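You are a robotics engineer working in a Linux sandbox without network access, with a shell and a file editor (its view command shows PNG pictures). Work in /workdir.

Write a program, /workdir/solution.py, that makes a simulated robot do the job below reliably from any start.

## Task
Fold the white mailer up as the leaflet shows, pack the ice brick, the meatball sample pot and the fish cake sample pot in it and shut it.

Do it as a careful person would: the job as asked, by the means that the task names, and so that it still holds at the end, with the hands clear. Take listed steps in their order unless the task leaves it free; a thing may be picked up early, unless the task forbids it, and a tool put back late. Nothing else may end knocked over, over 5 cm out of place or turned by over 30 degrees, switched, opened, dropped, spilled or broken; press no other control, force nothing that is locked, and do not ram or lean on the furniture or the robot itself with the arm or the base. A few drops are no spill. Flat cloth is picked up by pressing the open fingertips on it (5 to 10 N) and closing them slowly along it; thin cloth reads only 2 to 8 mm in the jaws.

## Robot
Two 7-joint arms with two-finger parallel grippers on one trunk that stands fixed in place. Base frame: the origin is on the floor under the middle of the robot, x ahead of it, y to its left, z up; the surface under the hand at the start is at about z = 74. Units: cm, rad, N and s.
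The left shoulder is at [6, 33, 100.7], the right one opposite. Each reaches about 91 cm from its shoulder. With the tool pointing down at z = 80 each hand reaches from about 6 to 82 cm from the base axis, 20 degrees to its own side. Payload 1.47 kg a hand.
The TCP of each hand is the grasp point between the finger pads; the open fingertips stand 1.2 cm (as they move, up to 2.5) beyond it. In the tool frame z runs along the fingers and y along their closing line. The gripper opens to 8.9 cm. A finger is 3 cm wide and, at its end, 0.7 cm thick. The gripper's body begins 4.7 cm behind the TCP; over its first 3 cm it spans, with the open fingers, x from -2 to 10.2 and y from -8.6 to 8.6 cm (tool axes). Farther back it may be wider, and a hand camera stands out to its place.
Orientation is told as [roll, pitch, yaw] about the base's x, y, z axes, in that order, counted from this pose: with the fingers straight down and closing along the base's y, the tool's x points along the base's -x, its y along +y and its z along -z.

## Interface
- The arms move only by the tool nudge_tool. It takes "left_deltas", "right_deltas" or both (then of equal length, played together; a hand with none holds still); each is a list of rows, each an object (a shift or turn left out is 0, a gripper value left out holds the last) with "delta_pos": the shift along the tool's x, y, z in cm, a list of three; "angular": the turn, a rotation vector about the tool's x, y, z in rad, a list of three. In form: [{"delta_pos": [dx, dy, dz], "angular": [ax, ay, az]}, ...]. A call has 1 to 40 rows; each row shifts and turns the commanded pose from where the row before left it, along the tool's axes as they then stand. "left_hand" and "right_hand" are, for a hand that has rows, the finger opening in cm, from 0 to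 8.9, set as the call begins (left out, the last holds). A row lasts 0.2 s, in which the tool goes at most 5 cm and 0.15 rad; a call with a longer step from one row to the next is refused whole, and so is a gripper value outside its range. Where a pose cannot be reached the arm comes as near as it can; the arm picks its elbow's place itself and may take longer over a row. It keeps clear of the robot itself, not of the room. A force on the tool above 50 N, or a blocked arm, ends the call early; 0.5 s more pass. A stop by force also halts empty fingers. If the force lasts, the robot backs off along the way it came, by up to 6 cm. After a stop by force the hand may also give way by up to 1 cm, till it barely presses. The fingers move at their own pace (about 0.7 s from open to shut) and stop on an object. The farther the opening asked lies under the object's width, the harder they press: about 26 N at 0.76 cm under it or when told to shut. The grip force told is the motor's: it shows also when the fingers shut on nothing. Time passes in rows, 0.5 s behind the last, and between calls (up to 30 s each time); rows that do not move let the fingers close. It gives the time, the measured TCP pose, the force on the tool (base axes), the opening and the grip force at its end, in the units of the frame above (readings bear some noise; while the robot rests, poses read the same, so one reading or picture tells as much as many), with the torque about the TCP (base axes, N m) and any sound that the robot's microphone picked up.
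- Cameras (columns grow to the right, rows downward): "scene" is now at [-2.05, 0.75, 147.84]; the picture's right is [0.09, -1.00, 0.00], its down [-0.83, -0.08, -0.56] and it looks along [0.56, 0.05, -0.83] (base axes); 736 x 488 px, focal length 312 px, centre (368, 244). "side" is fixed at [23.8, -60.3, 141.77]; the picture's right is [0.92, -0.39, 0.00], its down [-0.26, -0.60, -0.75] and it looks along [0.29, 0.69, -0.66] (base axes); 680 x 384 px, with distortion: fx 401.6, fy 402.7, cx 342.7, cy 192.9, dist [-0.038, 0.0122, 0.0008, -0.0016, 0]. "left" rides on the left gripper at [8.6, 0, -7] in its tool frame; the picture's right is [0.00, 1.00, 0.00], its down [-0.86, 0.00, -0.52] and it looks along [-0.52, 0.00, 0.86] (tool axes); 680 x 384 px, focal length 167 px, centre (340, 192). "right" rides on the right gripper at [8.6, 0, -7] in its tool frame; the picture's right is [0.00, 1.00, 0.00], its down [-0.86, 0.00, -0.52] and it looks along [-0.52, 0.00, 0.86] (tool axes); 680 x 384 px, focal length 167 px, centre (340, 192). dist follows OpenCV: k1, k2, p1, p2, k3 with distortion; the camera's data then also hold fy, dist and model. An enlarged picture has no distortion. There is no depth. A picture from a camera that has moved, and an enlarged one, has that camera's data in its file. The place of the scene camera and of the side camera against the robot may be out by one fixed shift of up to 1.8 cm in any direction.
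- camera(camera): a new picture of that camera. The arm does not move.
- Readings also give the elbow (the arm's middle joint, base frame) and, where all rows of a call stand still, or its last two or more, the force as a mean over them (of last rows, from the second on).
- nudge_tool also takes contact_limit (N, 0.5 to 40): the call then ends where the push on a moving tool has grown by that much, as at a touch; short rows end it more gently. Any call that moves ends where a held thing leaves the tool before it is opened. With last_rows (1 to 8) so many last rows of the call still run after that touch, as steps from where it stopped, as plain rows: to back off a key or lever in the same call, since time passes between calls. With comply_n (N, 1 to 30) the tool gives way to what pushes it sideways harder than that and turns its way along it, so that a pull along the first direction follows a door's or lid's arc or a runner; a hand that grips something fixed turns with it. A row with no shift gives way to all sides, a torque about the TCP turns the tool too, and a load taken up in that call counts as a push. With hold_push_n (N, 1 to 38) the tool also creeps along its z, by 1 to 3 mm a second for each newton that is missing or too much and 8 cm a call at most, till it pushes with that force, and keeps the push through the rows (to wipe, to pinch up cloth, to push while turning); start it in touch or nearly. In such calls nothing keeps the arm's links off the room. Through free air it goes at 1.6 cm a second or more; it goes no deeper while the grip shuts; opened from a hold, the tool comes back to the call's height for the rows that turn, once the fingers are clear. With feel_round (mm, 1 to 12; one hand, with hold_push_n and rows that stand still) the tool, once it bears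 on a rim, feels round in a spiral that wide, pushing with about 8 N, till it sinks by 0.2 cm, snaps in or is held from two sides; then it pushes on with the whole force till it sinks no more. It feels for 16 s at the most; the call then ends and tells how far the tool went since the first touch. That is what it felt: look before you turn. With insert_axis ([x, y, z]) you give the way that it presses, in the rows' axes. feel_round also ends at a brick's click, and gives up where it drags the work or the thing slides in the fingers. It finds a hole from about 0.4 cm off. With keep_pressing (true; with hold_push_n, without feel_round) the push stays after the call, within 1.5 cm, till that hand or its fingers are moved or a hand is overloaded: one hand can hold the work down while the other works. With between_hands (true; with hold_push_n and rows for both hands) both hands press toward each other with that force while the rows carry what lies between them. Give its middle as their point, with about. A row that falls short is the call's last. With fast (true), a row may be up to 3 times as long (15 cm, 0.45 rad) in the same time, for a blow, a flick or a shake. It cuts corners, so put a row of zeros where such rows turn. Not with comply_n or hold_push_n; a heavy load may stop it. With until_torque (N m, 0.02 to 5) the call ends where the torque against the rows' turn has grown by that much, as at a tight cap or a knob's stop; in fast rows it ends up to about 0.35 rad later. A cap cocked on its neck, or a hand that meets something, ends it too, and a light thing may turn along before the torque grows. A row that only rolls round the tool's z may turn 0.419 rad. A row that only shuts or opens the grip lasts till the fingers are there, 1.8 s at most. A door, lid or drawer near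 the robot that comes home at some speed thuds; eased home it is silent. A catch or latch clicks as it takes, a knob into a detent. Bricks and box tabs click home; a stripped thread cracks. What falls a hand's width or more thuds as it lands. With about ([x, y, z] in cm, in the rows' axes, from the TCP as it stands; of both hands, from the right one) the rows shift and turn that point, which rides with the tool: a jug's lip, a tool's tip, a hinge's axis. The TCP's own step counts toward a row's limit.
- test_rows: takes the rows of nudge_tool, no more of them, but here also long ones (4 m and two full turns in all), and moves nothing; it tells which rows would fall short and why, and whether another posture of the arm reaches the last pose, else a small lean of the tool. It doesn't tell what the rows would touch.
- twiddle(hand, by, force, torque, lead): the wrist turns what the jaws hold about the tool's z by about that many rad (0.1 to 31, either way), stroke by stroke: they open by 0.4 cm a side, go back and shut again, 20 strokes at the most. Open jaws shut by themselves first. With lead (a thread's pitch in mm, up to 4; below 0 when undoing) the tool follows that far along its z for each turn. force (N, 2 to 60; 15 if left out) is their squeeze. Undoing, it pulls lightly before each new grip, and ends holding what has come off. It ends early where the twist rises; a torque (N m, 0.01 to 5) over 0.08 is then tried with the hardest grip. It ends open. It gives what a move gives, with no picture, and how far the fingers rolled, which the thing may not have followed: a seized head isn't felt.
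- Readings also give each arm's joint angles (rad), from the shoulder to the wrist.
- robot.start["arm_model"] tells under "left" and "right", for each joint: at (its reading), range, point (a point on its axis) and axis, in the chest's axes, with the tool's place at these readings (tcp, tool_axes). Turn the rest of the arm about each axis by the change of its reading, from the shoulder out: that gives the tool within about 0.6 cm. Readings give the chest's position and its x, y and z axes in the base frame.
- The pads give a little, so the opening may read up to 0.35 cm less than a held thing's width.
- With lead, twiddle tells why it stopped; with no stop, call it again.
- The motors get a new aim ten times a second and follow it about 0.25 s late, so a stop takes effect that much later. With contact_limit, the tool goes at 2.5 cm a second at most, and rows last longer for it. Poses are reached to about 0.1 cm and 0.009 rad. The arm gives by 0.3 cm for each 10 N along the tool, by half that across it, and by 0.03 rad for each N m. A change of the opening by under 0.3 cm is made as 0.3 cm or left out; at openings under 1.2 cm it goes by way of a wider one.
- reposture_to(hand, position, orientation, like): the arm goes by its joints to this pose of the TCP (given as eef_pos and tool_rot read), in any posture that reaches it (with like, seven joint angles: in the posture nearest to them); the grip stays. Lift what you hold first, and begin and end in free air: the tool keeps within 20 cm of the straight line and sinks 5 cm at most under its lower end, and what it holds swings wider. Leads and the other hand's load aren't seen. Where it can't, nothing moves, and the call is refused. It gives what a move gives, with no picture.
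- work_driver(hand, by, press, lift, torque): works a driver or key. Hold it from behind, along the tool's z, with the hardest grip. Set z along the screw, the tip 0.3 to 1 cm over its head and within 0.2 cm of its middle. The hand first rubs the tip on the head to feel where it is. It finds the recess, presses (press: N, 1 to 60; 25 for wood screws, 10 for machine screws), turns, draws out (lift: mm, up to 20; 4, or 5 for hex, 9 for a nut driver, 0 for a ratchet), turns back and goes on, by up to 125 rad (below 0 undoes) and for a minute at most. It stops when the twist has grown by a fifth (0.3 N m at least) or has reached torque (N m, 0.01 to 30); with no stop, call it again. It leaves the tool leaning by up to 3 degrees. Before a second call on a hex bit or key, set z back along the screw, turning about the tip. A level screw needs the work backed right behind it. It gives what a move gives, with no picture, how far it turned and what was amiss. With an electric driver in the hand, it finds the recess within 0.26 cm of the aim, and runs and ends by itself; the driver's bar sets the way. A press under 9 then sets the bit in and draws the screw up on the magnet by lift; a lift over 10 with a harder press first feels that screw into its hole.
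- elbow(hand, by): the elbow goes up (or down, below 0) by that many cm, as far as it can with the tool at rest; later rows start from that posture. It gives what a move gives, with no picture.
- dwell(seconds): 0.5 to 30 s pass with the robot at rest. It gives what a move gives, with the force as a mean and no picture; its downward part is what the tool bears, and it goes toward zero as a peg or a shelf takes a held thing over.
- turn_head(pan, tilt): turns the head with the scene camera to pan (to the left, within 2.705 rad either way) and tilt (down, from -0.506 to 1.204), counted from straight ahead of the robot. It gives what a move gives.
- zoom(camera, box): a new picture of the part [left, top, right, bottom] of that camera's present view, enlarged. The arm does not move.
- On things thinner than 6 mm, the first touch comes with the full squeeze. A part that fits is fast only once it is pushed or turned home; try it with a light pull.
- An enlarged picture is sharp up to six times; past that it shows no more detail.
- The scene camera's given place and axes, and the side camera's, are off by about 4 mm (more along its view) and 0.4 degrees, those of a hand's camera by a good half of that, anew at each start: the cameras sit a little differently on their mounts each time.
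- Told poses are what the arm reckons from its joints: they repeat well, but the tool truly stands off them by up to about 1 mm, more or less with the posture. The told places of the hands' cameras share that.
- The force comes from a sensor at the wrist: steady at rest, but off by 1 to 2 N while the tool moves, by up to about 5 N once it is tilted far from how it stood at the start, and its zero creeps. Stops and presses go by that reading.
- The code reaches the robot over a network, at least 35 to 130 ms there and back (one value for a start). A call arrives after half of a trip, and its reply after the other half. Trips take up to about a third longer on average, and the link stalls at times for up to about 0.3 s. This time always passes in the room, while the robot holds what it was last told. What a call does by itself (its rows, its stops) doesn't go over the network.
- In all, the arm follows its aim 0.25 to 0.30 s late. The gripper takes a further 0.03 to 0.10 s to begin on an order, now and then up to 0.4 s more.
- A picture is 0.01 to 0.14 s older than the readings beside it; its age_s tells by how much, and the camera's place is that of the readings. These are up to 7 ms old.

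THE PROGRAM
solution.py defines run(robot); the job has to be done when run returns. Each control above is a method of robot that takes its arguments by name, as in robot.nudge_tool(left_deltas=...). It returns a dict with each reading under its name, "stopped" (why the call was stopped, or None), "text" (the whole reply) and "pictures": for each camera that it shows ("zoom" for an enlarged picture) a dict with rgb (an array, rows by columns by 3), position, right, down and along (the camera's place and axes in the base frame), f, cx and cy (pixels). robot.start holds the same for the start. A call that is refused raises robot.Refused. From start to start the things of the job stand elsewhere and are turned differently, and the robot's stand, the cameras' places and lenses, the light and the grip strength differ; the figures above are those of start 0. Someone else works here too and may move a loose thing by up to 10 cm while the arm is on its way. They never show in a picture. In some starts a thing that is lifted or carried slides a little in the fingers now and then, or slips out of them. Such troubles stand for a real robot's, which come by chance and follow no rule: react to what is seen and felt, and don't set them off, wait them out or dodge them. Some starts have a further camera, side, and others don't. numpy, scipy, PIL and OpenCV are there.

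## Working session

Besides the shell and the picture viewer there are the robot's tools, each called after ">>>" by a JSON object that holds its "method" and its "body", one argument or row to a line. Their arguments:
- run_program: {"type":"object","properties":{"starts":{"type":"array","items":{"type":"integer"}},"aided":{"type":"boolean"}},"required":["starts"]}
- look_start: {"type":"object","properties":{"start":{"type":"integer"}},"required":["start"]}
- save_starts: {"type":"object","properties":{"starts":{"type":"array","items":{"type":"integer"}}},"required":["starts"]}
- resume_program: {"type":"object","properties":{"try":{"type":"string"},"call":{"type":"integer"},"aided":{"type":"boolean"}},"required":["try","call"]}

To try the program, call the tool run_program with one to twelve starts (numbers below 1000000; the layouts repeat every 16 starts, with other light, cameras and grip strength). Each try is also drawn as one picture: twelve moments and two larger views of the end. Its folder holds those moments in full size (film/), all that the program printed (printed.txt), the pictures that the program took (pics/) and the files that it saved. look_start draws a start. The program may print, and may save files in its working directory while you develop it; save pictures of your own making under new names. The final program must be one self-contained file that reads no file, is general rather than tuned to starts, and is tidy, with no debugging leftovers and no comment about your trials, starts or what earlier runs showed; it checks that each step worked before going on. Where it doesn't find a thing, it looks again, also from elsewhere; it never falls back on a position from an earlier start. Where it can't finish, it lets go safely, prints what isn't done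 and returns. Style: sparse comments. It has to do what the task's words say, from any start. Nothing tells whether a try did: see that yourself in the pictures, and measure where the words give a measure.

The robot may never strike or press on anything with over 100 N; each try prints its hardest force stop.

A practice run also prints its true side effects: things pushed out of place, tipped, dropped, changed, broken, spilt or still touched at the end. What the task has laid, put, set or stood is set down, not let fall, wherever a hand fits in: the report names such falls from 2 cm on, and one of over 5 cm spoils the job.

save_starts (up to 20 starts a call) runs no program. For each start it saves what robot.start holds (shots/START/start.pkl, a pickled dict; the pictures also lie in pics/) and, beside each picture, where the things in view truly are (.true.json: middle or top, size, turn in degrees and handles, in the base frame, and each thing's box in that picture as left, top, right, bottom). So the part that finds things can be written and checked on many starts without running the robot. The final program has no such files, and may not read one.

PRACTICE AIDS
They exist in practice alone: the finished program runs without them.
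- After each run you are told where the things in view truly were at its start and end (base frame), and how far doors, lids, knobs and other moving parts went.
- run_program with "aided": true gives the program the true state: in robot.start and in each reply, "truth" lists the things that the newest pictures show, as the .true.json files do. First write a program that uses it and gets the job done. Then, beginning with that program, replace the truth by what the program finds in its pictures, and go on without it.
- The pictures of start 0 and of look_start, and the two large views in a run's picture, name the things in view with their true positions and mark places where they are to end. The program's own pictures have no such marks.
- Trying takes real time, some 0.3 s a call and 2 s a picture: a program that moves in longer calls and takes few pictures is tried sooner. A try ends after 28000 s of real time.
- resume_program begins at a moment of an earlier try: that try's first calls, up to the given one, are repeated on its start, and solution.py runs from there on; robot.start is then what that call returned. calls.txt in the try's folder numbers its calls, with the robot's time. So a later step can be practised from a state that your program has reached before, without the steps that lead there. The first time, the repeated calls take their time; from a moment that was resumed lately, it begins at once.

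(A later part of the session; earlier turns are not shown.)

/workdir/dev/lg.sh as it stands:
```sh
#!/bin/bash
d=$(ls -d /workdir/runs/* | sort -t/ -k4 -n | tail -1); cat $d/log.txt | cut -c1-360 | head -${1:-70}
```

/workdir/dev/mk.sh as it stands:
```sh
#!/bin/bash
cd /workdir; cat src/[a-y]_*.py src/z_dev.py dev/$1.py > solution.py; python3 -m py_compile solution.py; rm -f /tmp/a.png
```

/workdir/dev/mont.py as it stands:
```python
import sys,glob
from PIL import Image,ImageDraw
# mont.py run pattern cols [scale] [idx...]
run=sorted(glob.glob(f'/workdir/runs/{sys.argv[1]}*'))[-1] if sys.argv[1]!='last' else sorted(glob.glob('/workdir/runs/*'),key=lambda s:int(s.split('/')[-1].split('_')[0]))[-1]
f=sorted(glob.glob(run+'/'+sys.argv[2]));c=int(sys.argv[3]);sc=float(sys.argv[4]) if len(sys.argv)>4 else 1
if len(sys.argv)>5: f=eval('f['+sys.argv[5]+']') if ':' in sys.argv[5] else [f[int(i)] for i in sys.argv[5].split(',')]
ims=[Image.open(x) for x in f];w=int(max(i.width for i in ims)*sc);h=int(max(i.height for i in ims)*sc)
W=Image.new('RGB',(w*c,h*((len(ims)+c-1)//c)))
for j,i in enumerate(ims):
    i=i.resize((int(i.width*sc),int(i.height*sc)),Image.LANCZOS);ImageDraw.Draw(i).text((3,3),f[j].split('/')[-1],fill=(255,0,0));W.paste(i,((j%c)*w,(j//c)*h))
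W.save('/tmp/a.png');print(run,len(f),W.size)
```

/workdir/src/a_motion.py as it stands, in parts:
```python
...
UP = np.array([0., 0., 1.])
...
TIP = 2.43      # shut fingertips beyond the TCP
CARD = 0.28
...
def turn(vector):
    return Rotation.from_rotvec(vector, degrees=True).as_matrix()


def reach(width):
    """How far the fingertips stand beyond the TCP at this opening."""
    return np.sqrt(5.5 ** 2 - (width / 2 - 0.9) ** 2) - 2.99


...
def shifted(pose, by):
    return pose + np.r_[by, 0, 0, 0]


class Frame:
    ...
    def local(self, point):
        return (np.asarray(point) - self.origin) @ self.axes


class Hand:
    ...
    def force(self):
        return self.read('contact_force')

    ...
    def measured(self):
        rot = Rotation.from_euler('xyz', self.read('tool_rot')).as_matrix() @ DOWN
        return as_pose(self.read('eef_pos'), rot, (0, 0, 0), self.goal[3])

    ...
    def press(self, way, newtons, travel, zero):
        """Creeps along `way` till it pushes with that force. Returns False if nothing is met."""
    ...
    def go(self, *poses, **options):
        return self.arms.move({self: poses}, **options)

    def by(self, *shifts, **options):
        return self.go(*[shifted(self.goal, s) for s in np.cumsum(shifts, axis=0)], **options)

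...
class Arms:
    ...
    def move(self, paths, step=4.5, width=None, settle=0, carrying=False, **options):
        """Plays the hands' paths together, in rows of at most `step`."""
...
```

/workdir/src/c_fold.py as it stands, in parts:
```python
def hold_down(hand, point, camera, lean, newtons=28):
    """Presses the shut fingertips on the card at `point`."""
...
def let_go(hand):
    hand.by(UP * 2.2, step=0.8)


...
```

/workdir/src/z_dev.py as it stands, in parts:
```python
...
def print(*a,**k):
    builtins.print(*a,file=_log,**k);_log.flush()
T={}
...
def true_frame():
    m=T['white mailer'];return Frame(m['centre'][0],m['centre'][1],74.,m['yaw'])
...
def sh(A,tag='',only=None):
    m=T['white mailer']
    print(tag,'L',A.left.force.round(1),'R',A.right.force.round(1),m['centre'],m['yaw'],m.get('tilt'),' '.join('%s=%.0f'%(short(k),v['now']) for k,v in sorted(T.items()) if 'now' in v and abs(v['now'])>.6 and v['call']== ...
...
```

>>> {"method": "run_program", "body": {
  "starts": [12],
  "aided": true
}}

```text
start 12: the program ran to its end; ended at 122 s after 58 calls; force stops 0; side effects: sample box is still touched; picture: runs/023_start12/film.png
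truly, at the start (base frame, cm): white mailer middle [44.2, 3.7, 74.1], turned -1.0 degrees; ice brick middle [48.2, -25.8, 75.0], turned -89.0 degrees; white mailer inside top [44.2, 4.1, 74.3], turned -1.0 degrees; meatball sample pot middle [48.3, 36.9, 75.1], turned -32.0 degrees; fish cake sample pot middle [33.8, 36.5, 75.1], turned 129.0 degrees; white mailer front wall middle [44.1, -4.1, 74.1], turned to 0.0 degrees (shut 90.0, open 0.0); white mailer right front ear middle [55.3, -4.1, 74.1], turned to -0.0 degrees (shut 90.0, open 0.0); white mailer left front ear middle [32.8, -3.8, 74.1], turned to -0.0 degrees (shut 90.0, open 0.0); white mailer right outer wall middle [56.2, 3.5, 74.1], turned to -0.0 degrees (shut 90.0, open 0.0); white mailer tuck flap middle [44.4, 26.4, 74.1], turned to -0.0 degrees (shut 90.0, open 0.0); white mailer right wall top middle [59.1, 3.5, 74.1], turned to -0.0 degrees (shut 90.0, open 0.0); white mailer left outer wall middle [32.2, 3.8, 74.1], turned to -0.0 degrees (shut 90.0, open 0.0); white mailer right lid wing middle [54.5, 19.1, 74.1], turned to 0.0 degrees (shut 90.0, open 0.0); white mailer back wall middle [44.2, 11.5, 74.1], turned to -0.0 degrees (shut 90.0, open 0.0); white mailer right inner wall middle [62.0, 3.5, 74.1], turned to -0.0 degrees (shut 90.0, open 0.0); white mailer left wall top middle [29.2, 3.9, 74.1], turned to -0.0 degrees (shut 90.0, open 0.0)
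truly, at the end (base frame, cm): white mailer middle [44.2, 3.7, 74.1], turned -1.0 degrees; ice brick middle [48.2, -25.8, 75.0], turned -89.0 degrees; white mailer inside top [44.2, 4.1, 74.3], turned -1.0 degrees; meatball sample pot middle [48.3, 36.9, 75.1], turned -32.0 degrees; fish cake sample pot middle [33.8, 36.5, 75.1], turned 129.0 degrees; white mailer front wall middle [44.1, -4.0, 74.3], turned to 3.3 degrees (shut 90.0, open 0.0); white mailer back wall middle [44.3, 11.5, 74.2], turned to 0.1 degrees (shut 90.0, open 0.0); white mailer right front ear middle [55.3, -4.1, 74.3], turned to 0.0 degrees (shut 90.0, open 0.0); white mailer right outer wall middle [56.2, 3.6, 74.2], turned to 0.1 degrees (shut 90.0, open 0.0); white mailer left outer wall middle [32.2, 3.9, 74.2], turned to 0.9 degrees (shut 90.0, open 0.0); white mailer left front ear middle [32.9, -3.8, 74.3], turned to 0.0 degrees (shut 90.0, open 0.0); white mailer right back ear middle [55.5, 11.3, 74.2], turned to 0.1 degrees (shut 90.0, open 0.0); white mailer left back ear middle [33.1, 11.5, 74.2], turned to 0.0 degrees (shut 90.0, open 0.0); white mailer lid middle [44.4, 19.2, 74.2], turned to -0.2 degrees (shut 90.0, open 0.0); white mailer right wall top middle [59.2, 3.6, 74.2], turned to -0.0 degrees (shut 90.0, open 0.0); white mailer left wall top middle [29.2, 3.9, 74.2], turned to -0.0 degrees (shut 90.0, open 0.0)
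truly, parts that move: white mailer front wall turns from 90 (shut) to 0 (open) degrees: 0 at the start, 0 to 7.8 on the way, 3.3 at the end; white mailer right front ear turns from 90 (shut) to 0 (open) degrees: -0 at the start, -0 to -0 on the way, 0 at the end; white mailer left front ear turns from 90 (shut) to 0 (open) degrees: -0 at the start, -0 to -0 on the way, 0 at the end; white mailer right outer wall turns from 90 (shut) to 0 (open) degrees: -0 at the start, -0 to 0.1 on the way, 0.1 at the end; white mailer tuck flap turns from 90 (shut) to 0 (open) degrees: -0 at the start, -0 to 1.3 on the way, 1.2 at the end; white mailer right wall top turns from 90 (shut) to 0 (open) degrees: -0 at the start, -0 to -0 on the way, -0 at the end; white mailer left outer wall turns from 90 (shut) to 0 (open) degrees: -0 at the start, -0 to 1 on the way, 0.9 at the end; white mailer right lid wing turns from 90 (shut) to 0 (open) degrees: 0 at the start, 0 to 0 on the way, -0 at the end
```

```bash
cd /workdir; dev/lg.sh; python3 dev/mont.py last 'pics/*zoom.png' 2; tail -1 runs/023*/calls.txt
```

```text
hold L [0.1 0.5 0. ] R [-2.7 -2.  24.1] [44.3, 3.8, 74.1] -1.0 0 
edge [-0.   -0.11  0.12] L [ 0.7  3.7 -0.3] R [-2.7 -1.9 24. ] [44.3, 3.8, 74.1] -1.0 0 
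up L [-0.3  0.3  0.1] R [-2.5 -1.9 24. ] [44.3, 3.8, 74.1] -1.0 0 TF=1
walk L [-0.1  0.4  0.1] R [-2.5 -1.8 24.1] [44.3, 3.8, 74.1] -1.0 0 TF=1
100 L [-0.2  0.1  0.3] R [-2.5 -1.5 23.9] [44.3, 3.8, 74.1] -1.0 0 
rel L [0.1 0.2 0. ] R [-2.3 -1.8 24. ] [44.3, 3.8, 74.1] -1.0 0 TF=1
free L [-0.1  0.5  0. ] R [-0.7 -0.1 -0.7] [44.0, 3.5, 74.2] -1.0 0 TF=1
hold L [-4.3  2.5 25.6] R [-0.3 -0.1 -0.3] [44.1, 3.5, 74.1] -1.0 0 
edge [ 0.01  0.74 -0.07] L [-3.9  2.3 25.3] R [-0.4 -9.9  3.6] [44.1, 3.5, 74.1] -1.0 0 
up L [-2.4  4.2 25.3] R [ 0.3 -6.9  3.1] [44.2, 3.7, 74.1] -1.0 0 FW=8 LOW=1
walk L [-2.9  4.6 25.3] R [-0.5 -1.4  2.4] [44.2, 3.8, 74.1] -1.0 0 LOW=1
20 L [-2.8  4.4 25. ] R [-0.4 -0.3  0.2] [44.2, 3.8, 74.1] -1.0 0 FW=3 LOW=1
40 L [-2.7  4.3 25.1] R [-0.3 -0.5  0. ] [44.2, 3.8, 74.1] -1.0 0 FW=3 LOW=1
70 L [-2.6  4.1 24.9] R [-0.4 -0.4  0.1] [44.2, 3.8, 74.1] -1.0 0 FW=3 LOW=1
100 L [-2.5  4.3 25.1] R [-0.5 -0.4  0.2] [44.2, 3.8, 74.1] -1.0 0 FW=3 LOW=1
120 L [-2.4  4.1 24.9] R [-0.2 -0.2  0.1] [44.2, 3.8, 74.1] -1.0 0 FW=3 LOW=1
143 L [-2.4  3.7 24.7] R [-0.7 -0.1  0.2] [44.2, 3.8, 74.1] -1.0 0 FW=3 LOW=1
rel L [-2.   3.3 24.4] R [-0.2 -0.3  0.2] [44.2, 3.7, 74.1] -1.0 0 FW=3 LOW=1
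/workdir/runs/023_start12 1 (1472, 488)
58 121.6 s nudge_tool
```

```bash
cd /workdir; sed -n 1,14p runs/023*/calls.txt | tr '\n' ';'; cat > dev/f2.py <<'E'
def main(A):
    P,H=A.left,A.right
    B=true_frame();u,v=B.u,B.v;X=np.array([1.,0,0])
    hinge=B(0,5.15,0);out=v;length=19.85
    def trial(w,skew,dz,N,top=4):
        at=(-1.5,(w/2+.4) if w else 0,reach(w))
        def pose(r,h):
            face=turn([0,0,skew])@out
            return P.pose(hinge+out*np.sqrt(r*r-h*h)+UP*h+np.cross(out,UP)*at[1],face,at=at)
        P.go(pose(length+1.5,3),width=w);P.go(pose(length+.7,.4),step=2,settle=2);zero=P.force
        P.press(-UP,2.5,1.2,zero);f=P.force[2]-zero[2];z0=P.goal[2]+f/22-74+TIP-reach(w)
        P.by(UP*(f/22+dz),-out*.45,step=.3,settle=2);P.press(-out,N,2,zero);off=P.goal-pose(length,0);F=P.force-zero
        res=[]
        for h in (top*.25,top*.5,top):
            P.go(pose(length-.015*h,h*.7)+off,pose(length-.015*h,h)+off,step=.5,settle=1);res.append((round((T[key]['centre'][2]-74.15),1),round(float(-(P.force-zero)@-out),1)))
        print('w',w,'skew',skew,'dz',dz,'z0 %.2f'%z0,'off',off[:3],'F',F.round(1),res)
        P.go(pose(length+1,top),step=2)
    key='tuck flap'
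    for a in ((5,-3,-.05,4.5),(5,-10,-.05,4.5),(5,-3,.05,4.5),(5,-3,.12,4.5),(5,-3,-.05,2.5),(0,0,.05,4.5),(0,0,.12,4.5)): trial(*a)
    let_go(H);A.move({P:[P.pose(B(0,22,26),v)],H:[H.pose(B(0,-14,14),-v)]})
    P,H=H,P
    H.go(H.pose(B(0,8,22),X,v*20),width=0);B=true_frame()
    hold_down(H,B(0,1,CARD),X,v*20,34);B=true_frame();hinge=B(3,-5.15,0);out=-v;length=5.3;key='front wall'
    trial(0,0,-.05,13,3.4);sh(A)
E
dev/mk.sh f2
```

```text
1 4.6 s reposture_to;2 7.6 s reposture_to;3 11.2 s nudge_tool;4 13.4 s nudge_tool;5 14.8 s nudge_tool;6 16.4 s nudge_tool;7 17.8 s nudge_tool;8 18.9 s nudge_tool;9 20.1 s nudge_tool;10 21.1 s nudge_tool;11 22.5 s nudge_tool;12 23.7 s nudge_tool;13 24.9 s nudge_tool;14 26.1 s nudge_tool;
```

>>> {"method": "resume_program", "body": {
  "try": "023_start12",
  "call": 10,
  "aided": true
}}

```text
start 12: the program ran to its end; ended at 166 s after 105 calls; force stops 0; side effects: sample box is still touched; picture: runs/024_start12/film.png
truly, at the start (base frame, cm): white mailer middle [44.2, 3.7, 74.1], turned -1.0 degrees; ice brick middle [48.2, -25.8, 75.0], turned -89.0 degrees; white mailer inside top [44.2, 4.1, 74.3], turned -1.0 degrees; meatball sample pot middle [48.3, 36.9, 75.1], turned -32.0 degrees; fish cake sample pot middle [33.8, 36.5, 75.1], turned 129.0 degrees; white mailer front wall middle [44.1, -4.1, 74.1], turned to 0.0 degrees (shut 90.0, open 0.0); white mailer right front ear middle [55.3, -4.1, 74.1], turned to -0.0 degrees (shut 90.0, open 0.0); white mailer left front ear middle [32.8, -3.8, 74.1], turned to -0.0 degrees (shut 90.0, open 0.0); white mailer right outer wall middle [56.2, 3.5, 74.1], turned to -0.0 degrees (shut 90.0, open 0.0); white mailer tuck flap middle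 [44.4, 26.4, 74.1], turned to -0.0 degrees (shut 90.0, open 0.0); white mailer right wall top middle [59.1, 3.5, 74.1], turned to -0.0 degrees (shut 90.0, open 0.0); white mailer left outer wall middle [32.2, 3.8, 74.1], turned to -0.0 degrees (shut 90.0, open 0.0); white mailer right lid wing middle [54.5, 19.1, 74.1], turned to 0.0 degrees (shut 90.0, open 0.0); white mailer back wall middle [44.2, 11.5, 74.1], turned to -0.0 degrees (shut 90.0, open 0.0); white mailer right inner wall middle [62.0, 3.5, 74.1], turned to -0.0 degrees (shut 90.0, open 0.0); white mailer left wall top middle [29.2, 3.9, 74.1], turned to -0.0 degrees (shut 90.0, open 0.0)
truly, at the end (base frame, cm): white mailer middle [44.1, 3.6, 74.1], turned -1.0 degrees; ice brick middle [48.2, -25.8, 75.0], turned -89.0 degrees; white mailer inside top [44.1, 4.0, 74.3], turned -1.0 degrees; meatball sample pot middle [48.3, 36.9, 75.1], turned -32.0 degrees; fish cake sample pot middle [33.8, 36.5, 75.1], turned 129.0 degrees; white mailer back wall middle [44.2, 11.4, 74.1], turned to 0.0 degrees (shut 90.0, open 0.0); white mailer front wall middle [44.0, -4.2, 74.5], turned to 7.8 degrees (shut 90.0, open 0.0); white mailer right front ear middle [55.3, -4.2, 74.5], turned to 0.0 degrees (shut 90.0, open 0.0); white mailer left outer wall middle [32.1, 3.7, 74.2], turned to 0.1 degrees (shut 90.0, open 0.0); white mailer left back ear middle [33.0, 11.4, 74.2], turned to 0.0 degrees (shut 90.0, open 0.0); white mailer right outer wall middle [56.1, 3.5, 74.2], turned to 0.0 degrees (shut 90.0, open 0.0); white mailer right back ear middle [55.4, 11.1, 74.2], turned to 0.1 degrees (shut 90.0, open 0.0); white mailer lid middle [44.3, 19.0, 74.2], turned to 0.3 degrees (shut 90.0, open 0.0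); white mailer left front ear middle [32.8, -3.9, 74.5], turned to 0.0 degrees (shut 90.0, open 0.0); white mailer left wall top middle [29.1, 3.7, 74.2], turned to -0.0 degrees (shut 90.0, open 0.0); white mailer right wall top middle [59.1, 3.4, 74.2], turned to -0.0 degrees (shut 90.0, open 0.0)
truly, parts that move: white mailer front wall turns from 90 (shut) to 0 (open) degrees: 0 at the start, 0 to 28.1 on the way, 7.8 at the end; white mailer right front ear turns from 90 (shut) to 0 (open) degrees: -0 at the start, -0 to -0 on the way, 0 at the end; white mailer left front ear turns from 90 (shut) to 0 (open) degrees: -0 at the start, -0 to -0 on the way, 0 at the end; white mailer right outer wall turns from 90 (shut) to 0 (open) degrees: -0 at the start, -0 to -0 on the way, 0 at the end; white mailer tuck flap turns from 90 (shut) to 0 (open) degrees: -0 at the start, -0 to 1.5 on the way, 1.2 at the end; white mailer right wall top turns from 90 (shut) to 0 (open) degrees: -0 at the start, -0 to -0 on the way, -0 at the end; white mailer left outer wall turns from 90 (shut) to 0 (open) degrees: -0 at the start, -0 to 0.1 on the way, 0.1 at the end; white mailer right lid wing turns from 90 (shut) to 0 (open) degrees: 0 at the start, 0 to 0 on the way, -0 at the end
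```

```bash
cd /workdir; dev/lg.sh
```

```text
w 5 skew -3 dz -0.05 z0 0.08 off [-0.   -0.15  0.03] F [0.6 4.6 2.5] [(0.8, 4.2), (1.6, 3.6), (3.2, 4.7)]
w 5 skew -10 dz -0.05 z0 0.04 off [-0.   -0.17 -0.01] F [0.  3.8 2.5] [(0.9, 3.7), (1.8, 4.1), (3.5, 4.0)]
w 5 skew -3 dz 0.05 z0 0.13 off [-0.   -0.18  0.18] F [ 0.   3.8 -0.6] [(1.0, 3.2), (1.9, 4.0), (3.6, 3.5)]
w 5 skew -3 dz 0.12 z0 0.05 off [-0.   -0.22  0.17] F [ 0.   4.3 -0.3] [(1.0, 4.8), (1.9, 4.5), (3.6, 4.7)]
w 5 skew -3 dz -0.05 z0 0.08 off [0.   0.25 0.03] F [0.1 2.  2.5] [(0.1, -0.1), (0.1, 0.1), (0.0, 0.0)]
w 0 skew 0 dz 0.05 z0 0.08 off [-0.   -0.23  0.13] F [ 0.   3.8 -0.3] [(0.9, 4.3), (1.8, 4.0), (3.5, 4.8)]
w 0 skew 0 dz 0.12 z0 0.07 off [-0.01 -0.33  0.19] F [0.2 4.8 0.1] [(0.9, 5.2), (1.8, 5.1), (3.5, 5.4)]
w 0 skew 0 dz -0.05 z0 0.42 off [0.02 1.18 0.37] F [  0.  -12.3   5.6] [(0.0, 7.8), (0.3, 9.2), (1.2, 14.3)]
 L [-4.7  4.8 29.2] R [-0.1  0.1 -0.2] [44.1, 3.6, 74.1] -1.0 0 FW=8
```

```bash
cd /workdir; sed -n 84,105p runs/024*/calls.txt | tr '\n' ';'; cat > dev/f2.py <<'E'
def main(A):
    P,H=A.right,A.left
    B=true_frame();u,v=B.u,B.v;X=np.array([1.,0,0])
    hinge=B(3,-5.15,0);out=-v;length=5.3
    at=(-1.5,0,reach(0))
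    def pose(r,h): return P.pose(hinge+out*np.sqrt(r*r-h*h)+UP*h,out,at=at)
    def lg(t): print(t,'goal',(B.local(P.goal[:3])+[0,1.5,0]),'meas-goal',P.measured()-P.goal,'F',P.force.round(1),'FW',T['front wall']['now'],T['white mailer']['centre'])
    sh(A);P.go(pose(length+1.5,3),width=0);lg('a');P.go(pose(length+.7,.6),step=2,settle=2);lg('b')
    for h in (.4,.2,.1,0,-.1,.12): P.go(pose(length+.7,h),settle=2);lg(h)
    for r in (5.4,5.1,4.8,4.5): P.go(pose(r,.12),settle=2);lg(r)
    for h in (.5,1,1.6,2.4,3.2): P.go(shifted(pose(5.3,h),-out*.8*np.sqrt(1-(h/5.3)**2)-UP*.8*h/5.3+UP*.12),step=.4,settle=2);lg(h)
E
dev/mk.sh f2
```

```text
84 117.5 s nudge_tool;85 118.7 s nudge_tool;86 120.3 s nudge_tool;87 121.5 s nudge_tool;88 122.7 s nudge_tool;89 124.0 s nudge_tool;90 125.4 s nudge_tool;91 127.2 s nudge_tool;92 128.0 s nudge_tool;93 129.2 s nudge_tool;94 133.4 s nudge_tool;95 136.8 s nudge_tool;96 140.0 s nudge_tool;97 141.4 s nudge_tool;98 143.0 s nudge_tool;99 144.4 s nudge_tool;100 145.8 s nudge_tool;101 147.0 s nudge_tool;102 148.2 s nudge_tool;103 149.6 s nudge_tool;104 150.8 s nudge_tool;105 152.0 s nudge_tool;
```

>>> {"method": "resume_program", "body": {
  "try": "024_start12",
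  "call": 102,
  "aided": true
}}

```text
start 12: the program ran to its end; ended at 170 s after 17 calls; force stops 0; side effects: sample box is still touched; picture: runs/025_start12/film.png
truly, at the start (base frame, cm): white mailer middle [44.2, 3.7, 74.1], turned -1.0 degrees; ice brick middle [48.2, -25.8, 75.0], turned -89.0 degrees; white mailer inside top [44.2, 4.1, 74.3], turned -1.0 degrees; meatball sample pot middle [48.3, 36.9, 75.1], turned -32.0 degrees; fish cake sample pot middle [33.8, 36.5, 75.1], turned 129.0 degrees; white mailer front wall middle [44.1, -4.1, 74.1], turned to 0.0 degrees (shut 90.0, open 0.0); white mailer right front ear middle [55.3, -4.1, 74.1], turned to -0.0 degrees (shut 90.0, open 0.0); white mailer left front ear middle [32.8, -3.8, 74.1], turned to -0.0 degrees (shut 90.0, open 0.0); white mailer right outer wall middle [56.2, 3.5, 74.1], turned to -0.0 degrees (shut 90.0, open 0.0); white mailer tuck flap middle [44.4, 26.4, 74.1], turned to -0.0 degrees (shut 90.0, open 0.0); white mailer right wall top middle [59.1, 3.5, 74.1], turned to -0.0 degrees (shut 90.0, open 0.0); white mailer left outer wall middle [32.2, 3.8, 74.1], turned to -0.0 degrees (shut 90.0, open 0.0); white mailer right lid wing middle [54.5, 19.1, 74.1], turned to 0.0 degrees (shut 90.0, open 0.0); white mailer back wall middle [44.2, 11.5, 74.1], turned to -0.0 degrees (shut 90.0, open 0.0); white mailer right inner wall middle [62.0, 3.5, 74.1], turned to -0.0 degrees (shut 90.0, open 0.0); white mailer left wall top middle [29.2, 3.9, 74.1], turned to -0.0 degrees (shut 90.0, open 0.0)
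truly, at the end (base frame, cm): white mailer middle [44.1, 3.4, 74.1], turned -1.0 degrees; ice brick middle [48.2, -25.8, 75.0], turned -89.0 degrees; white mailer inside top [44.1, 3.8, 74.3], turned -1.0 degrees; meatball sample pot middle [48.3, 36.9, 75.1], turned -32.0 degrees; fish cake sample pot middle [33.8, 36.5, 75.1], turned 129.0 degrees; white mailer back wall middle [44.2, 11.2, 74.1], turned to 0.0 degrees (shut 90.0, open 0.0); white mailer front wall middle [44.0, -4.4, 74.1], turned to 0.0 degrees (shut 90.0, open 0.0); white mailer right front ear middle [55.2, -4.4, 74.2], turned to 0.0 degrees (shut 90.0, open 0.0); white mailer left outer wall middle [32.1, 3.6, 74.2], turned to 0.1 degrees (shut 90.0, open 0.0); white mailer left back ear middle [33.0, 11.2, 74.2], turned to 0.0 degrees (shut 90.0, open 0.0); white mailer right outer wall middle [56.1, 3.3, 74.2], turned to 0.0 degrees (shut 90.0, open 0.0); white mailer right back ear middle [55.4, 10.9, 74.2], turned to 0.1 degrees (shut 90.0, open 0.0); white mailer lid middle [44.3, 18.9, 74.2], turned to 0.3 degrees (shut 90.0, open 0.0); white mailer left front ear middle [32.8, -4.1, 74.2], turned to 0.0 degrees (shut 90.0, open 0.0); white mailer left wall top middle [29.1, 3.6, 74.2], turned to -0.0 degrees (shut 90.0, open 0.0); white mailer right wall top middle [59.1, 3.2, 74.2], turned to -0.0 degrees (shut 90.0, open 0.0)
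truly, parts that move: white mailer front wall turns from 90 (shut) to 0 (open) degrees: 0 at the start, 0 to 11.7 on the way, 0 at the end; white mailer right front ear turns from 90 (shut) to 0 (open) degrees: -0 at the start, -0 to -0 on the way, 0 at the end; white mailer left front ear turns from 90 (shut) to 0 (open) degrees: -0 at the start, -0 to -0 on the way, 0 at the end; white mailer right outer wall turns from 90 (shut) to 0 (open) degrees: -0 at the start, -0 to -0 on the way, 0 at the end; white mailer tuck flap turns from 90 (shut) to 0 (open) degrees: -0 at the start, -0 to 1.5 on the way, 1.2 at the end; white mailer right wall top turns from 90 (shut) to 0 (open) degrees: -0 at the start, -0 to -0 on the way, -0 at the end; white mailer left outer wall turns from 90 (shut) to 0 (open) degrees: -0 at the start, -0 to 0.1 on the way, 0.1 at the end; white mailer right lid wing turns from 90 (shut) to 0 (open) degrees: 0 at the start, 0 to 0 on the way, -0 at the end
```

```bash
cd /workdir; dev/lg.sh
```

```text
 L [-4.   2.  29.2] R [-0.4  0.3  0.1] [44.1, 3.4, 74.1] -1.0 0 
a goal [  3.   -11.25   3.01] meas-goal [ 0.   -0.04 -0.12  0.09  0.11 -0.  ] F [ 0.2  0.  -0.3] FW 0.2 [44.1, 3.4, 74.1]
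b goal [  3.   -11.12   0.61] meas-goal [ 0.04 -0.   -0.07  0.09  0.11 -0.  ] F [-0.6  0.   0. ] FW 0.2 [44.1, 3.4, 74.1]
0.4 goal [  3.   -11.14   0.41] meas-goal [-0.02 -0.01 -0.04  0.09  0.11 -0.  ] F [-0.2  0.1 -0.4] FW 0.2 [44.1, 3.4, 74.1]
0.2 goal [  3.   -11.15   0.21] meas-goal [ 0.07  0.02  0.01  0.09  0.11 -0.  ] F [-0.1  0.1  0.1] FW 0.2 [44.1, 3.4, 74.1]
0.1 goal [  3.   -11.15   0.11] meas-goal [ 0.02  0.02 -0.05  0.09  0.11 -0.  ] F [-0.2 -0.2  0.1] FW 0.2 [44.1, 3.4, 74.1]
0 goal [  3.   -11.15   0.01] meas-goal [-0.02  0.03 -0.03  0.09  0.11 -0.  ] F [ 0.   0.1 -0.4] FW 0.2 [44.1, 3.4, 74.1]
-0.1 goal [  3.   -11.15  -0.09] meas-goal [ 0.09  0.01  0.02  0.09  0.11 -0.12] F [ 0.3 -0.1  1.6] FW 0.2 [44.1, 3.4, 74.1]
0.12 goal [  3.   -11.15   0.13] meas-goal [ 0.03  0.04 -0.07  0.09  0.11 -0.  ] F [-0.1  0.1 -0.2] FW 0.2 [44.1, 3.4, 74.1]
5.4 goal [  3.   -10.55   0.13] meas-goal [ 0.02 -0.01 -0.03  0.09  0.11 -0.  ] F [-0.1 -0.2 -0.2] FW 0.2 [44.1, 3.4, 74.1]
5.1 goal [  3.   -10.25   0.13] meas-goal [ 0.07 -0.18 -0.07 -0.02 -0.11  0.  ] F [-0.1 -3.1  0.6] FW 0.0 [44.1, 3.4, 74.1]
4.8 goal [ 3.   -9.95  0.13] meas-goal [ 0.06 -0.48 -0.07 -0.19 -0.34  0.06] F [-1.  -7.6  2.5] FW 0.0 [44.1, 3.4, 74.1]
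4.5 goal [ 3.   -9.65  0.13] meas-goal [ 0.07 -0.76 -0.06 -0.31 -0.57  0.18] F [ -1.6 -11.5   3.9] FW 0.0 [44.1, 3.4, 74.1]
0.5 goal [ 3.   -9.63  0.55] meas-goal [ 0.08 -0.77 -0.32 -0.42 -0.68  0.25] F [  0.  -10.7  -0.6] FW 2.1 [44.1, 3.4, 74.1]
1 goal [ 3.   -9.57  0.97] meas-goal [ 0.1  -0.76 -0.32 -0.42 -0.68  0.25] F [ -0.2 -10.3  -1.5] FW 6.4 [44.1, 3.4, 74.1]
1.6 goal [ 3.   -9.44  1.48] meas-goal [ 0.11 -0.82 -0.37 -0.48 -0.68  0.25] F [ 0.5 -9.7 -2. ] FW 11.7 [44.1, 3.4, 74.1]
2.4 goal [ 3.   -9.16  2.16] meas-goal [ 0.02 -0.05 -0.06 -0.02 -0.   -0.11] F [-0.1  0.2 -0.3] FW 0.0 [44.1, 3.4, 74.1]
3.2 goal [ 3.   -8.74  2.84] meas-goal [-0.01  0.02 -0.04 -0.02 -0.   -0.11] F [-0.3 -0.1 -0.1] FW 0.0 [44.1, 3.4, 74.1]
```

```bash
cd /workdir && ls -la . src dev && cat src/a_motion.py
```

```text
.:
total 52
drwxr-xr-x  9 agent agent  4096 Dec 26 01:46 .
drwxr-xr-x 22 root  root   4096 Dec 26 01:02 ..
drwxr-xr-x  2 agent agent  4096 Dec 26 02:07 __pycache__
drwxr-xr-x  2 agent agent  4096 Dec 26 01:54 dev
drwxr-xr-x  2 agent agent  4096 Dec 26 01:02 pics
drwxr-xr-x 26 agent agent  4096 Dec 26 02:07 runs
drwxr-xr-x 18 agent agent  4096 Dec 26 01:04 shots
-rw-r--r--  1 agent agent 12808 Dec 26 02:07 solution.py
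drwxr-xr-x  2 agent agent  4096 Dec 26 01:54 src
drwxr-xr-x  3 agent agent  4096 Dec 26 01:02 start0

dev:
total 92
drwxr-xr-x 2 agent agent 4096 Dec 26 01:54 .
drwxr-xr-x 9 agent agent 4096 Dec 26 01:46 ..
-rw-r--r-- 1 agent agent 1715 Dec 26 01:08 e1.py
-rw-r--r-- 1 agent agent  906 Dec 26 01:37 e10.py
-rw-r--r-- 1 agent agent 1081 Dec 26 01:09 e2.py
-rw-r--r-- 1 agent agent 1563 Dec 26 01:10 e3.py
-rw-r--r-- 1 agent agent 1199 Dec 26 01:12 e4.py
-rw-r--r-- 1 agent agent 1422 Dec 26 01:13 e5.py
-rw-r--r-- 1 agent agent 1475 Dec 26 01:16 e6.py
-rw-r--r-- 1 agent agent 1750 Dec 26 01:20 e7.py
-rw-r--r-- 1 agent agent 1218 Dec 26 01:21 e8.py
-rw-r--r-- 1 agent agent 1972 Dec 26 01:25 e9.py
-rw-r--r-- 1 agent agent 1096 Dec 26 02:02 f1.py
-rw-r--r-- 1 agent agent  773 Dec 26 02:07 f2.py
-rw-r--r-- 1 agent agent  696 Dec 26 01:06 geo.py
-rw-r--r-- 1 agent agent  957 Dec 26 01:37 grect.py
-rw-r--r-- 1 agent agent  584 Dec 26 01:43 lay.py
-rwxr-xr-x 1 agent agent  114 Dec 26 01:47 lg.sh
-rw-r--r-- 1 agent agent 4332 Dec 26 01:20 lib0.py
-rwxr-xr-x 1 agent agent  134 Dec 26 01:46 mk.sh
-rw-r--r-- 1 agent agent  881 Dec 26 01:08 mont.py
-rw-r--r-- 1 agent agent 1101 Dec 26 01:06 rect.py

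src:
total 24
drwxr-xr-x 2 agent agent 4096 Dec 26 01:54 .
drwxr-xr-x 9 agent agent 4096 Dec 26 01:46 ..
-rw-r--r-- 1 agent agent 7680 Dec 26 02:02 a_motion.py
-rw-r--r-- 1 agent agent 2683 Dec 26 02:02 c_fold.py
-rw-r--r-- 1 agent agent 1672 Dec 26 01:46 z_dev.py
"""Folds a roll-end mailer, packs it and shuts it. Units: cm, N, degrees unless named otherwise."""
import re

import numpy as np
import cv2
from scipy import ndimage, optimize
from scipy.spatial.transform import Rotation

UP = np.array([0., 0., 1.])
DOWN = np.diag([-1., 1., -1.])
STIFFNESS = 22.  # of the arm, N/cm
TIP = 2.43      # shut fingertips beyond the TCP
CARD = 0.28


class Trouble(Exception):
    pass


class Slipped(Trouble):
    pass


def sin(a):
    return np.sin(np.radians(a))


def cos(a):
    return np.cos(np.radians(a))


def wrap(a, low=-180):
    return (a - low) % 360 + low


def heading(d):
    return np.degrees(np.arctan2(d[1], d[0]))


def unit(v):
    return np.asarray(v, float) / np.linalg.norm(v)


def turn(vector):
    return Rotation.from_rotvec(vector, degrees=True).as_matrix()


def reach(width):
    """How far the fingertips stand beyond the TCP at this opening."""
    return np.sqrt(5.5 ** 2 - (width / 2 - 0.9) ** 2) - 2.99


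# A pose is [x, y, z of the shut fingertips, yaw, lean about x, lean about y].
def axes(pose):
    return turn([pose[4], pose[5], 0]) @ turn([0, 0, pose[3]]) @ DOWN


def as_pose(point, rot, at, near_yaw):
    axis = np.cross(rot[:, 2], UP)
    lean = axis / max(np.linalg.norm(axis), 1e-9) * np.degrees(np.arccos(np.clip(-rot[2, 2], -1, 1)))
    yaw = wrap(heading(-(turn(-lean) @ rot)[:, 0]), near_yaw - 180)
    return np.r_[point - rot @ np.subtract(at, (0, 0, TIP)), yaw, lean[:2]]


def tcp(pose):
    return pose[:3] - TIP * axes(pose)[:, 2]


def shifted(pose, by):
    return pose + np.r_[by, 0, 0, 0]


class Frame:
    """Mailer axes: u along the long walls, v toward the lid, w up from the table."""

    def __init__(self, x, y, z, yaw):
        self.origin = np.array([x, y, z], float)
        self.yaw = yaw
        self.axes = turn([0, 0, yaw])
        self.u, self.v = self.axes[:, 0], self.axes[:, 1]

    def __call__(self, u, v, w=0.):
        return self.origin + self.axes @ [u, v, w]

    def local(self, point):
        return (np.asarray(point) - self.origin) @ self.axes


class Hand:
    def __init__(self, arms, name, side):
        self.arms, self.name, self.side = arms, name, side
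        self.goal = np.array([0, 0, 0, 150. * side, 0, 0])

    def read(self, what):
        return np.array(self.arms.last[f'{self.name}_{what}'])

    @property
    def force(self):
        return self.read('contact_force')

    @property
    def width(self):
        return float(self.read('width'))

    def measured(self):
        rot = Rotation.from_euler('xyz', self.read('tool_rot')).as_matrix() @ DOWN
        return as_pose(self.read('eef_pos'), rot, (0, 0, 0), self.goal[3])

    def pose(self, point, camera, lean=(0, 0, 0), at=(0, 0, TIP), roll=0):
        """The pose that puts the tool's point `at` on `point`, with the hand camera on the side
        `camera`, the wrist leaning toward `lean` by that vector's length, and a roll about the tool's x."""
        yaw = self.side * wrap(self.side * (heading(camera) - 180), -30)
        rot = axes(np.r_[0, 0, 0, yaw, np.cross(UP, lean)[:2]]) @ turn([roll, 0, 0])
        return as_pose(point, rot, at, yaw)

    def press(self, way, newtons, travel, zero):
        """Creeps along `way` till it pushes with that force. Returns False if nothing is met."""
        gone = 0.
        while gone < travel:
            missing = newtons + (self.force - zero) @ way
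            if abs(missing) < 0.6 + 0.08 * newtons:
                return True
            step = np.clip(missing / STIFFNESS, -0.5, 0.6) + 0.1 * (missing > newtons - 0.6)
            self.by(way * step, step=0.3, settle=2)
            gone += max(step, 0.05)
        return False

    def go(self, *poses, **options):
        return self.arms.move({self: poses}, **options)

    def by(self, *shifts, **options):
        return self.go(*[shifted(self.goal, s) for s in np.cumsum(shifts, axis=0)], **options)

    def home(self):
        """Goes by the joints to an upright posture beside the work, with the wrist in mid range."""
        self.goal = np.array([38, 38 * self.side, self.arms.table + 28, 150 * self.side, 0, 0], float)
        self.arms.note(self.arms.robot.reposture_to(
            hand=self.name, position=tcp(self.goal).tolist(), orientation=[0, 0, float(np.radians(self.goal[3]))],
            like=[-0.15, -0.35, 0, 2.1, 0, 1.4, -0.6]))
        self.goal = self.measured()

    def grip(self, width, rows=4):
        return self.go(self.goal, width=width, settle=rows - 1)


class Arms:
    def __init__(self, robot):
        self.robot = robot
        self.last = dict(robot.start)
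        self.table = 74.
        self.left, self.right = Hand(self, 'left', 1), Hand(self, 'right', -1)
        self.hands = (self.left, self.right)
        for hand in self.hands:
            hand.goal = hand.measured()

    def other(self, hand):
        return self.right if hand is self.left else self.left

    def note(self, reply):
        self.last.update(reply)
        return reply

    def dwell(self, seconds):
        self.note(self.robot.dwell(seconds=seconds))

    def move(self, paths, step=4.5, width=None, settle=0, carrying=False, **options):
        """Plays the hands' paths together, in rows of at most `step`."""
        poses = interpolate(paths, step, settle)
        while len(next(iter(poses.values()))):
            call = {f'{hand.name}_deltas': rows([hand.goal] + path[:40]) for hand, path in poses.items()}
            if width is not None:
                call.update({f'{hand.name}_hand': float(width) for hand in paths})
                width = None
            reply = self.note(self.robot.nudge_tool(**call, **options))
            why = reply['stopped'] or next((line for line in reply['text'].split('\n') if 'as far as' in line), None)
            if not why:
                for hand, path in poses.items():
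                    hand.goal = hand.measured() if 'hold_push_n' in options else path[:40][-1]
                poses = {hand: path[40:] for hand, path in poses.items()}
                continue
            goals = {hand: hand.goal for hand in self.hands}
            for hand in self.hands:
                hand.goal = hand.measured()
            if 'left the tool' not in why:
                raise Trouble(f'a move ended early: {why}')
            if carrying:
                raise Slipped(why)
            print('resumed', why[:40])
            # Card that was touched by both fingers counts as held: go on from where the call ended.
            done = max(int(re.search(r'row (\d+)', why).group(1)) - 1, 0)
            poses = interpolate({hand: poses[hand][done:] if hand in poses else [goals[hand]] for hand in self.hands}, 4.5, 0)


def interpolate(paths, step, settle):
    poses = {hand: [hand.goal] for hand in paths}
    for i in range(max(map(len, paths.values()))):
        legs = {hand: (poses[hand][-1], path[min(i, len(path) - 1)]) for hand, path in paths.items()}
        count = 1
        for a, b in legs.values():
            swing = np.linalg.norm(b[4:] - a[4:])
            count = max(count, (np.linalg.norm(b[:3] - a[:3]) + 0.043 * swing) / step,
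                        (abs(b[3] - a[3]) + swing) / min(8.3, 2 + 4 * step))
        count = int(np.ceil(count - 1e-6))
        for hand, (a, b) in legs.items():
            poses[hand] += [a + (b - a) * k / count for k in range(1, count + 1)]
    return {hand: path[1:] + path[-1:] * settle for hand, path in poses.items()}


def rows(poses):
    return [{'delta_pos': ((tcp(b) - tcp(a)) @ axes(a)).tolist(),
             'angular': Rotation.from_matrix(axes(a).T @ axes(b)).as_rotvec().tolist()}
            for a, b in zip(poses, poses[1:])]
```

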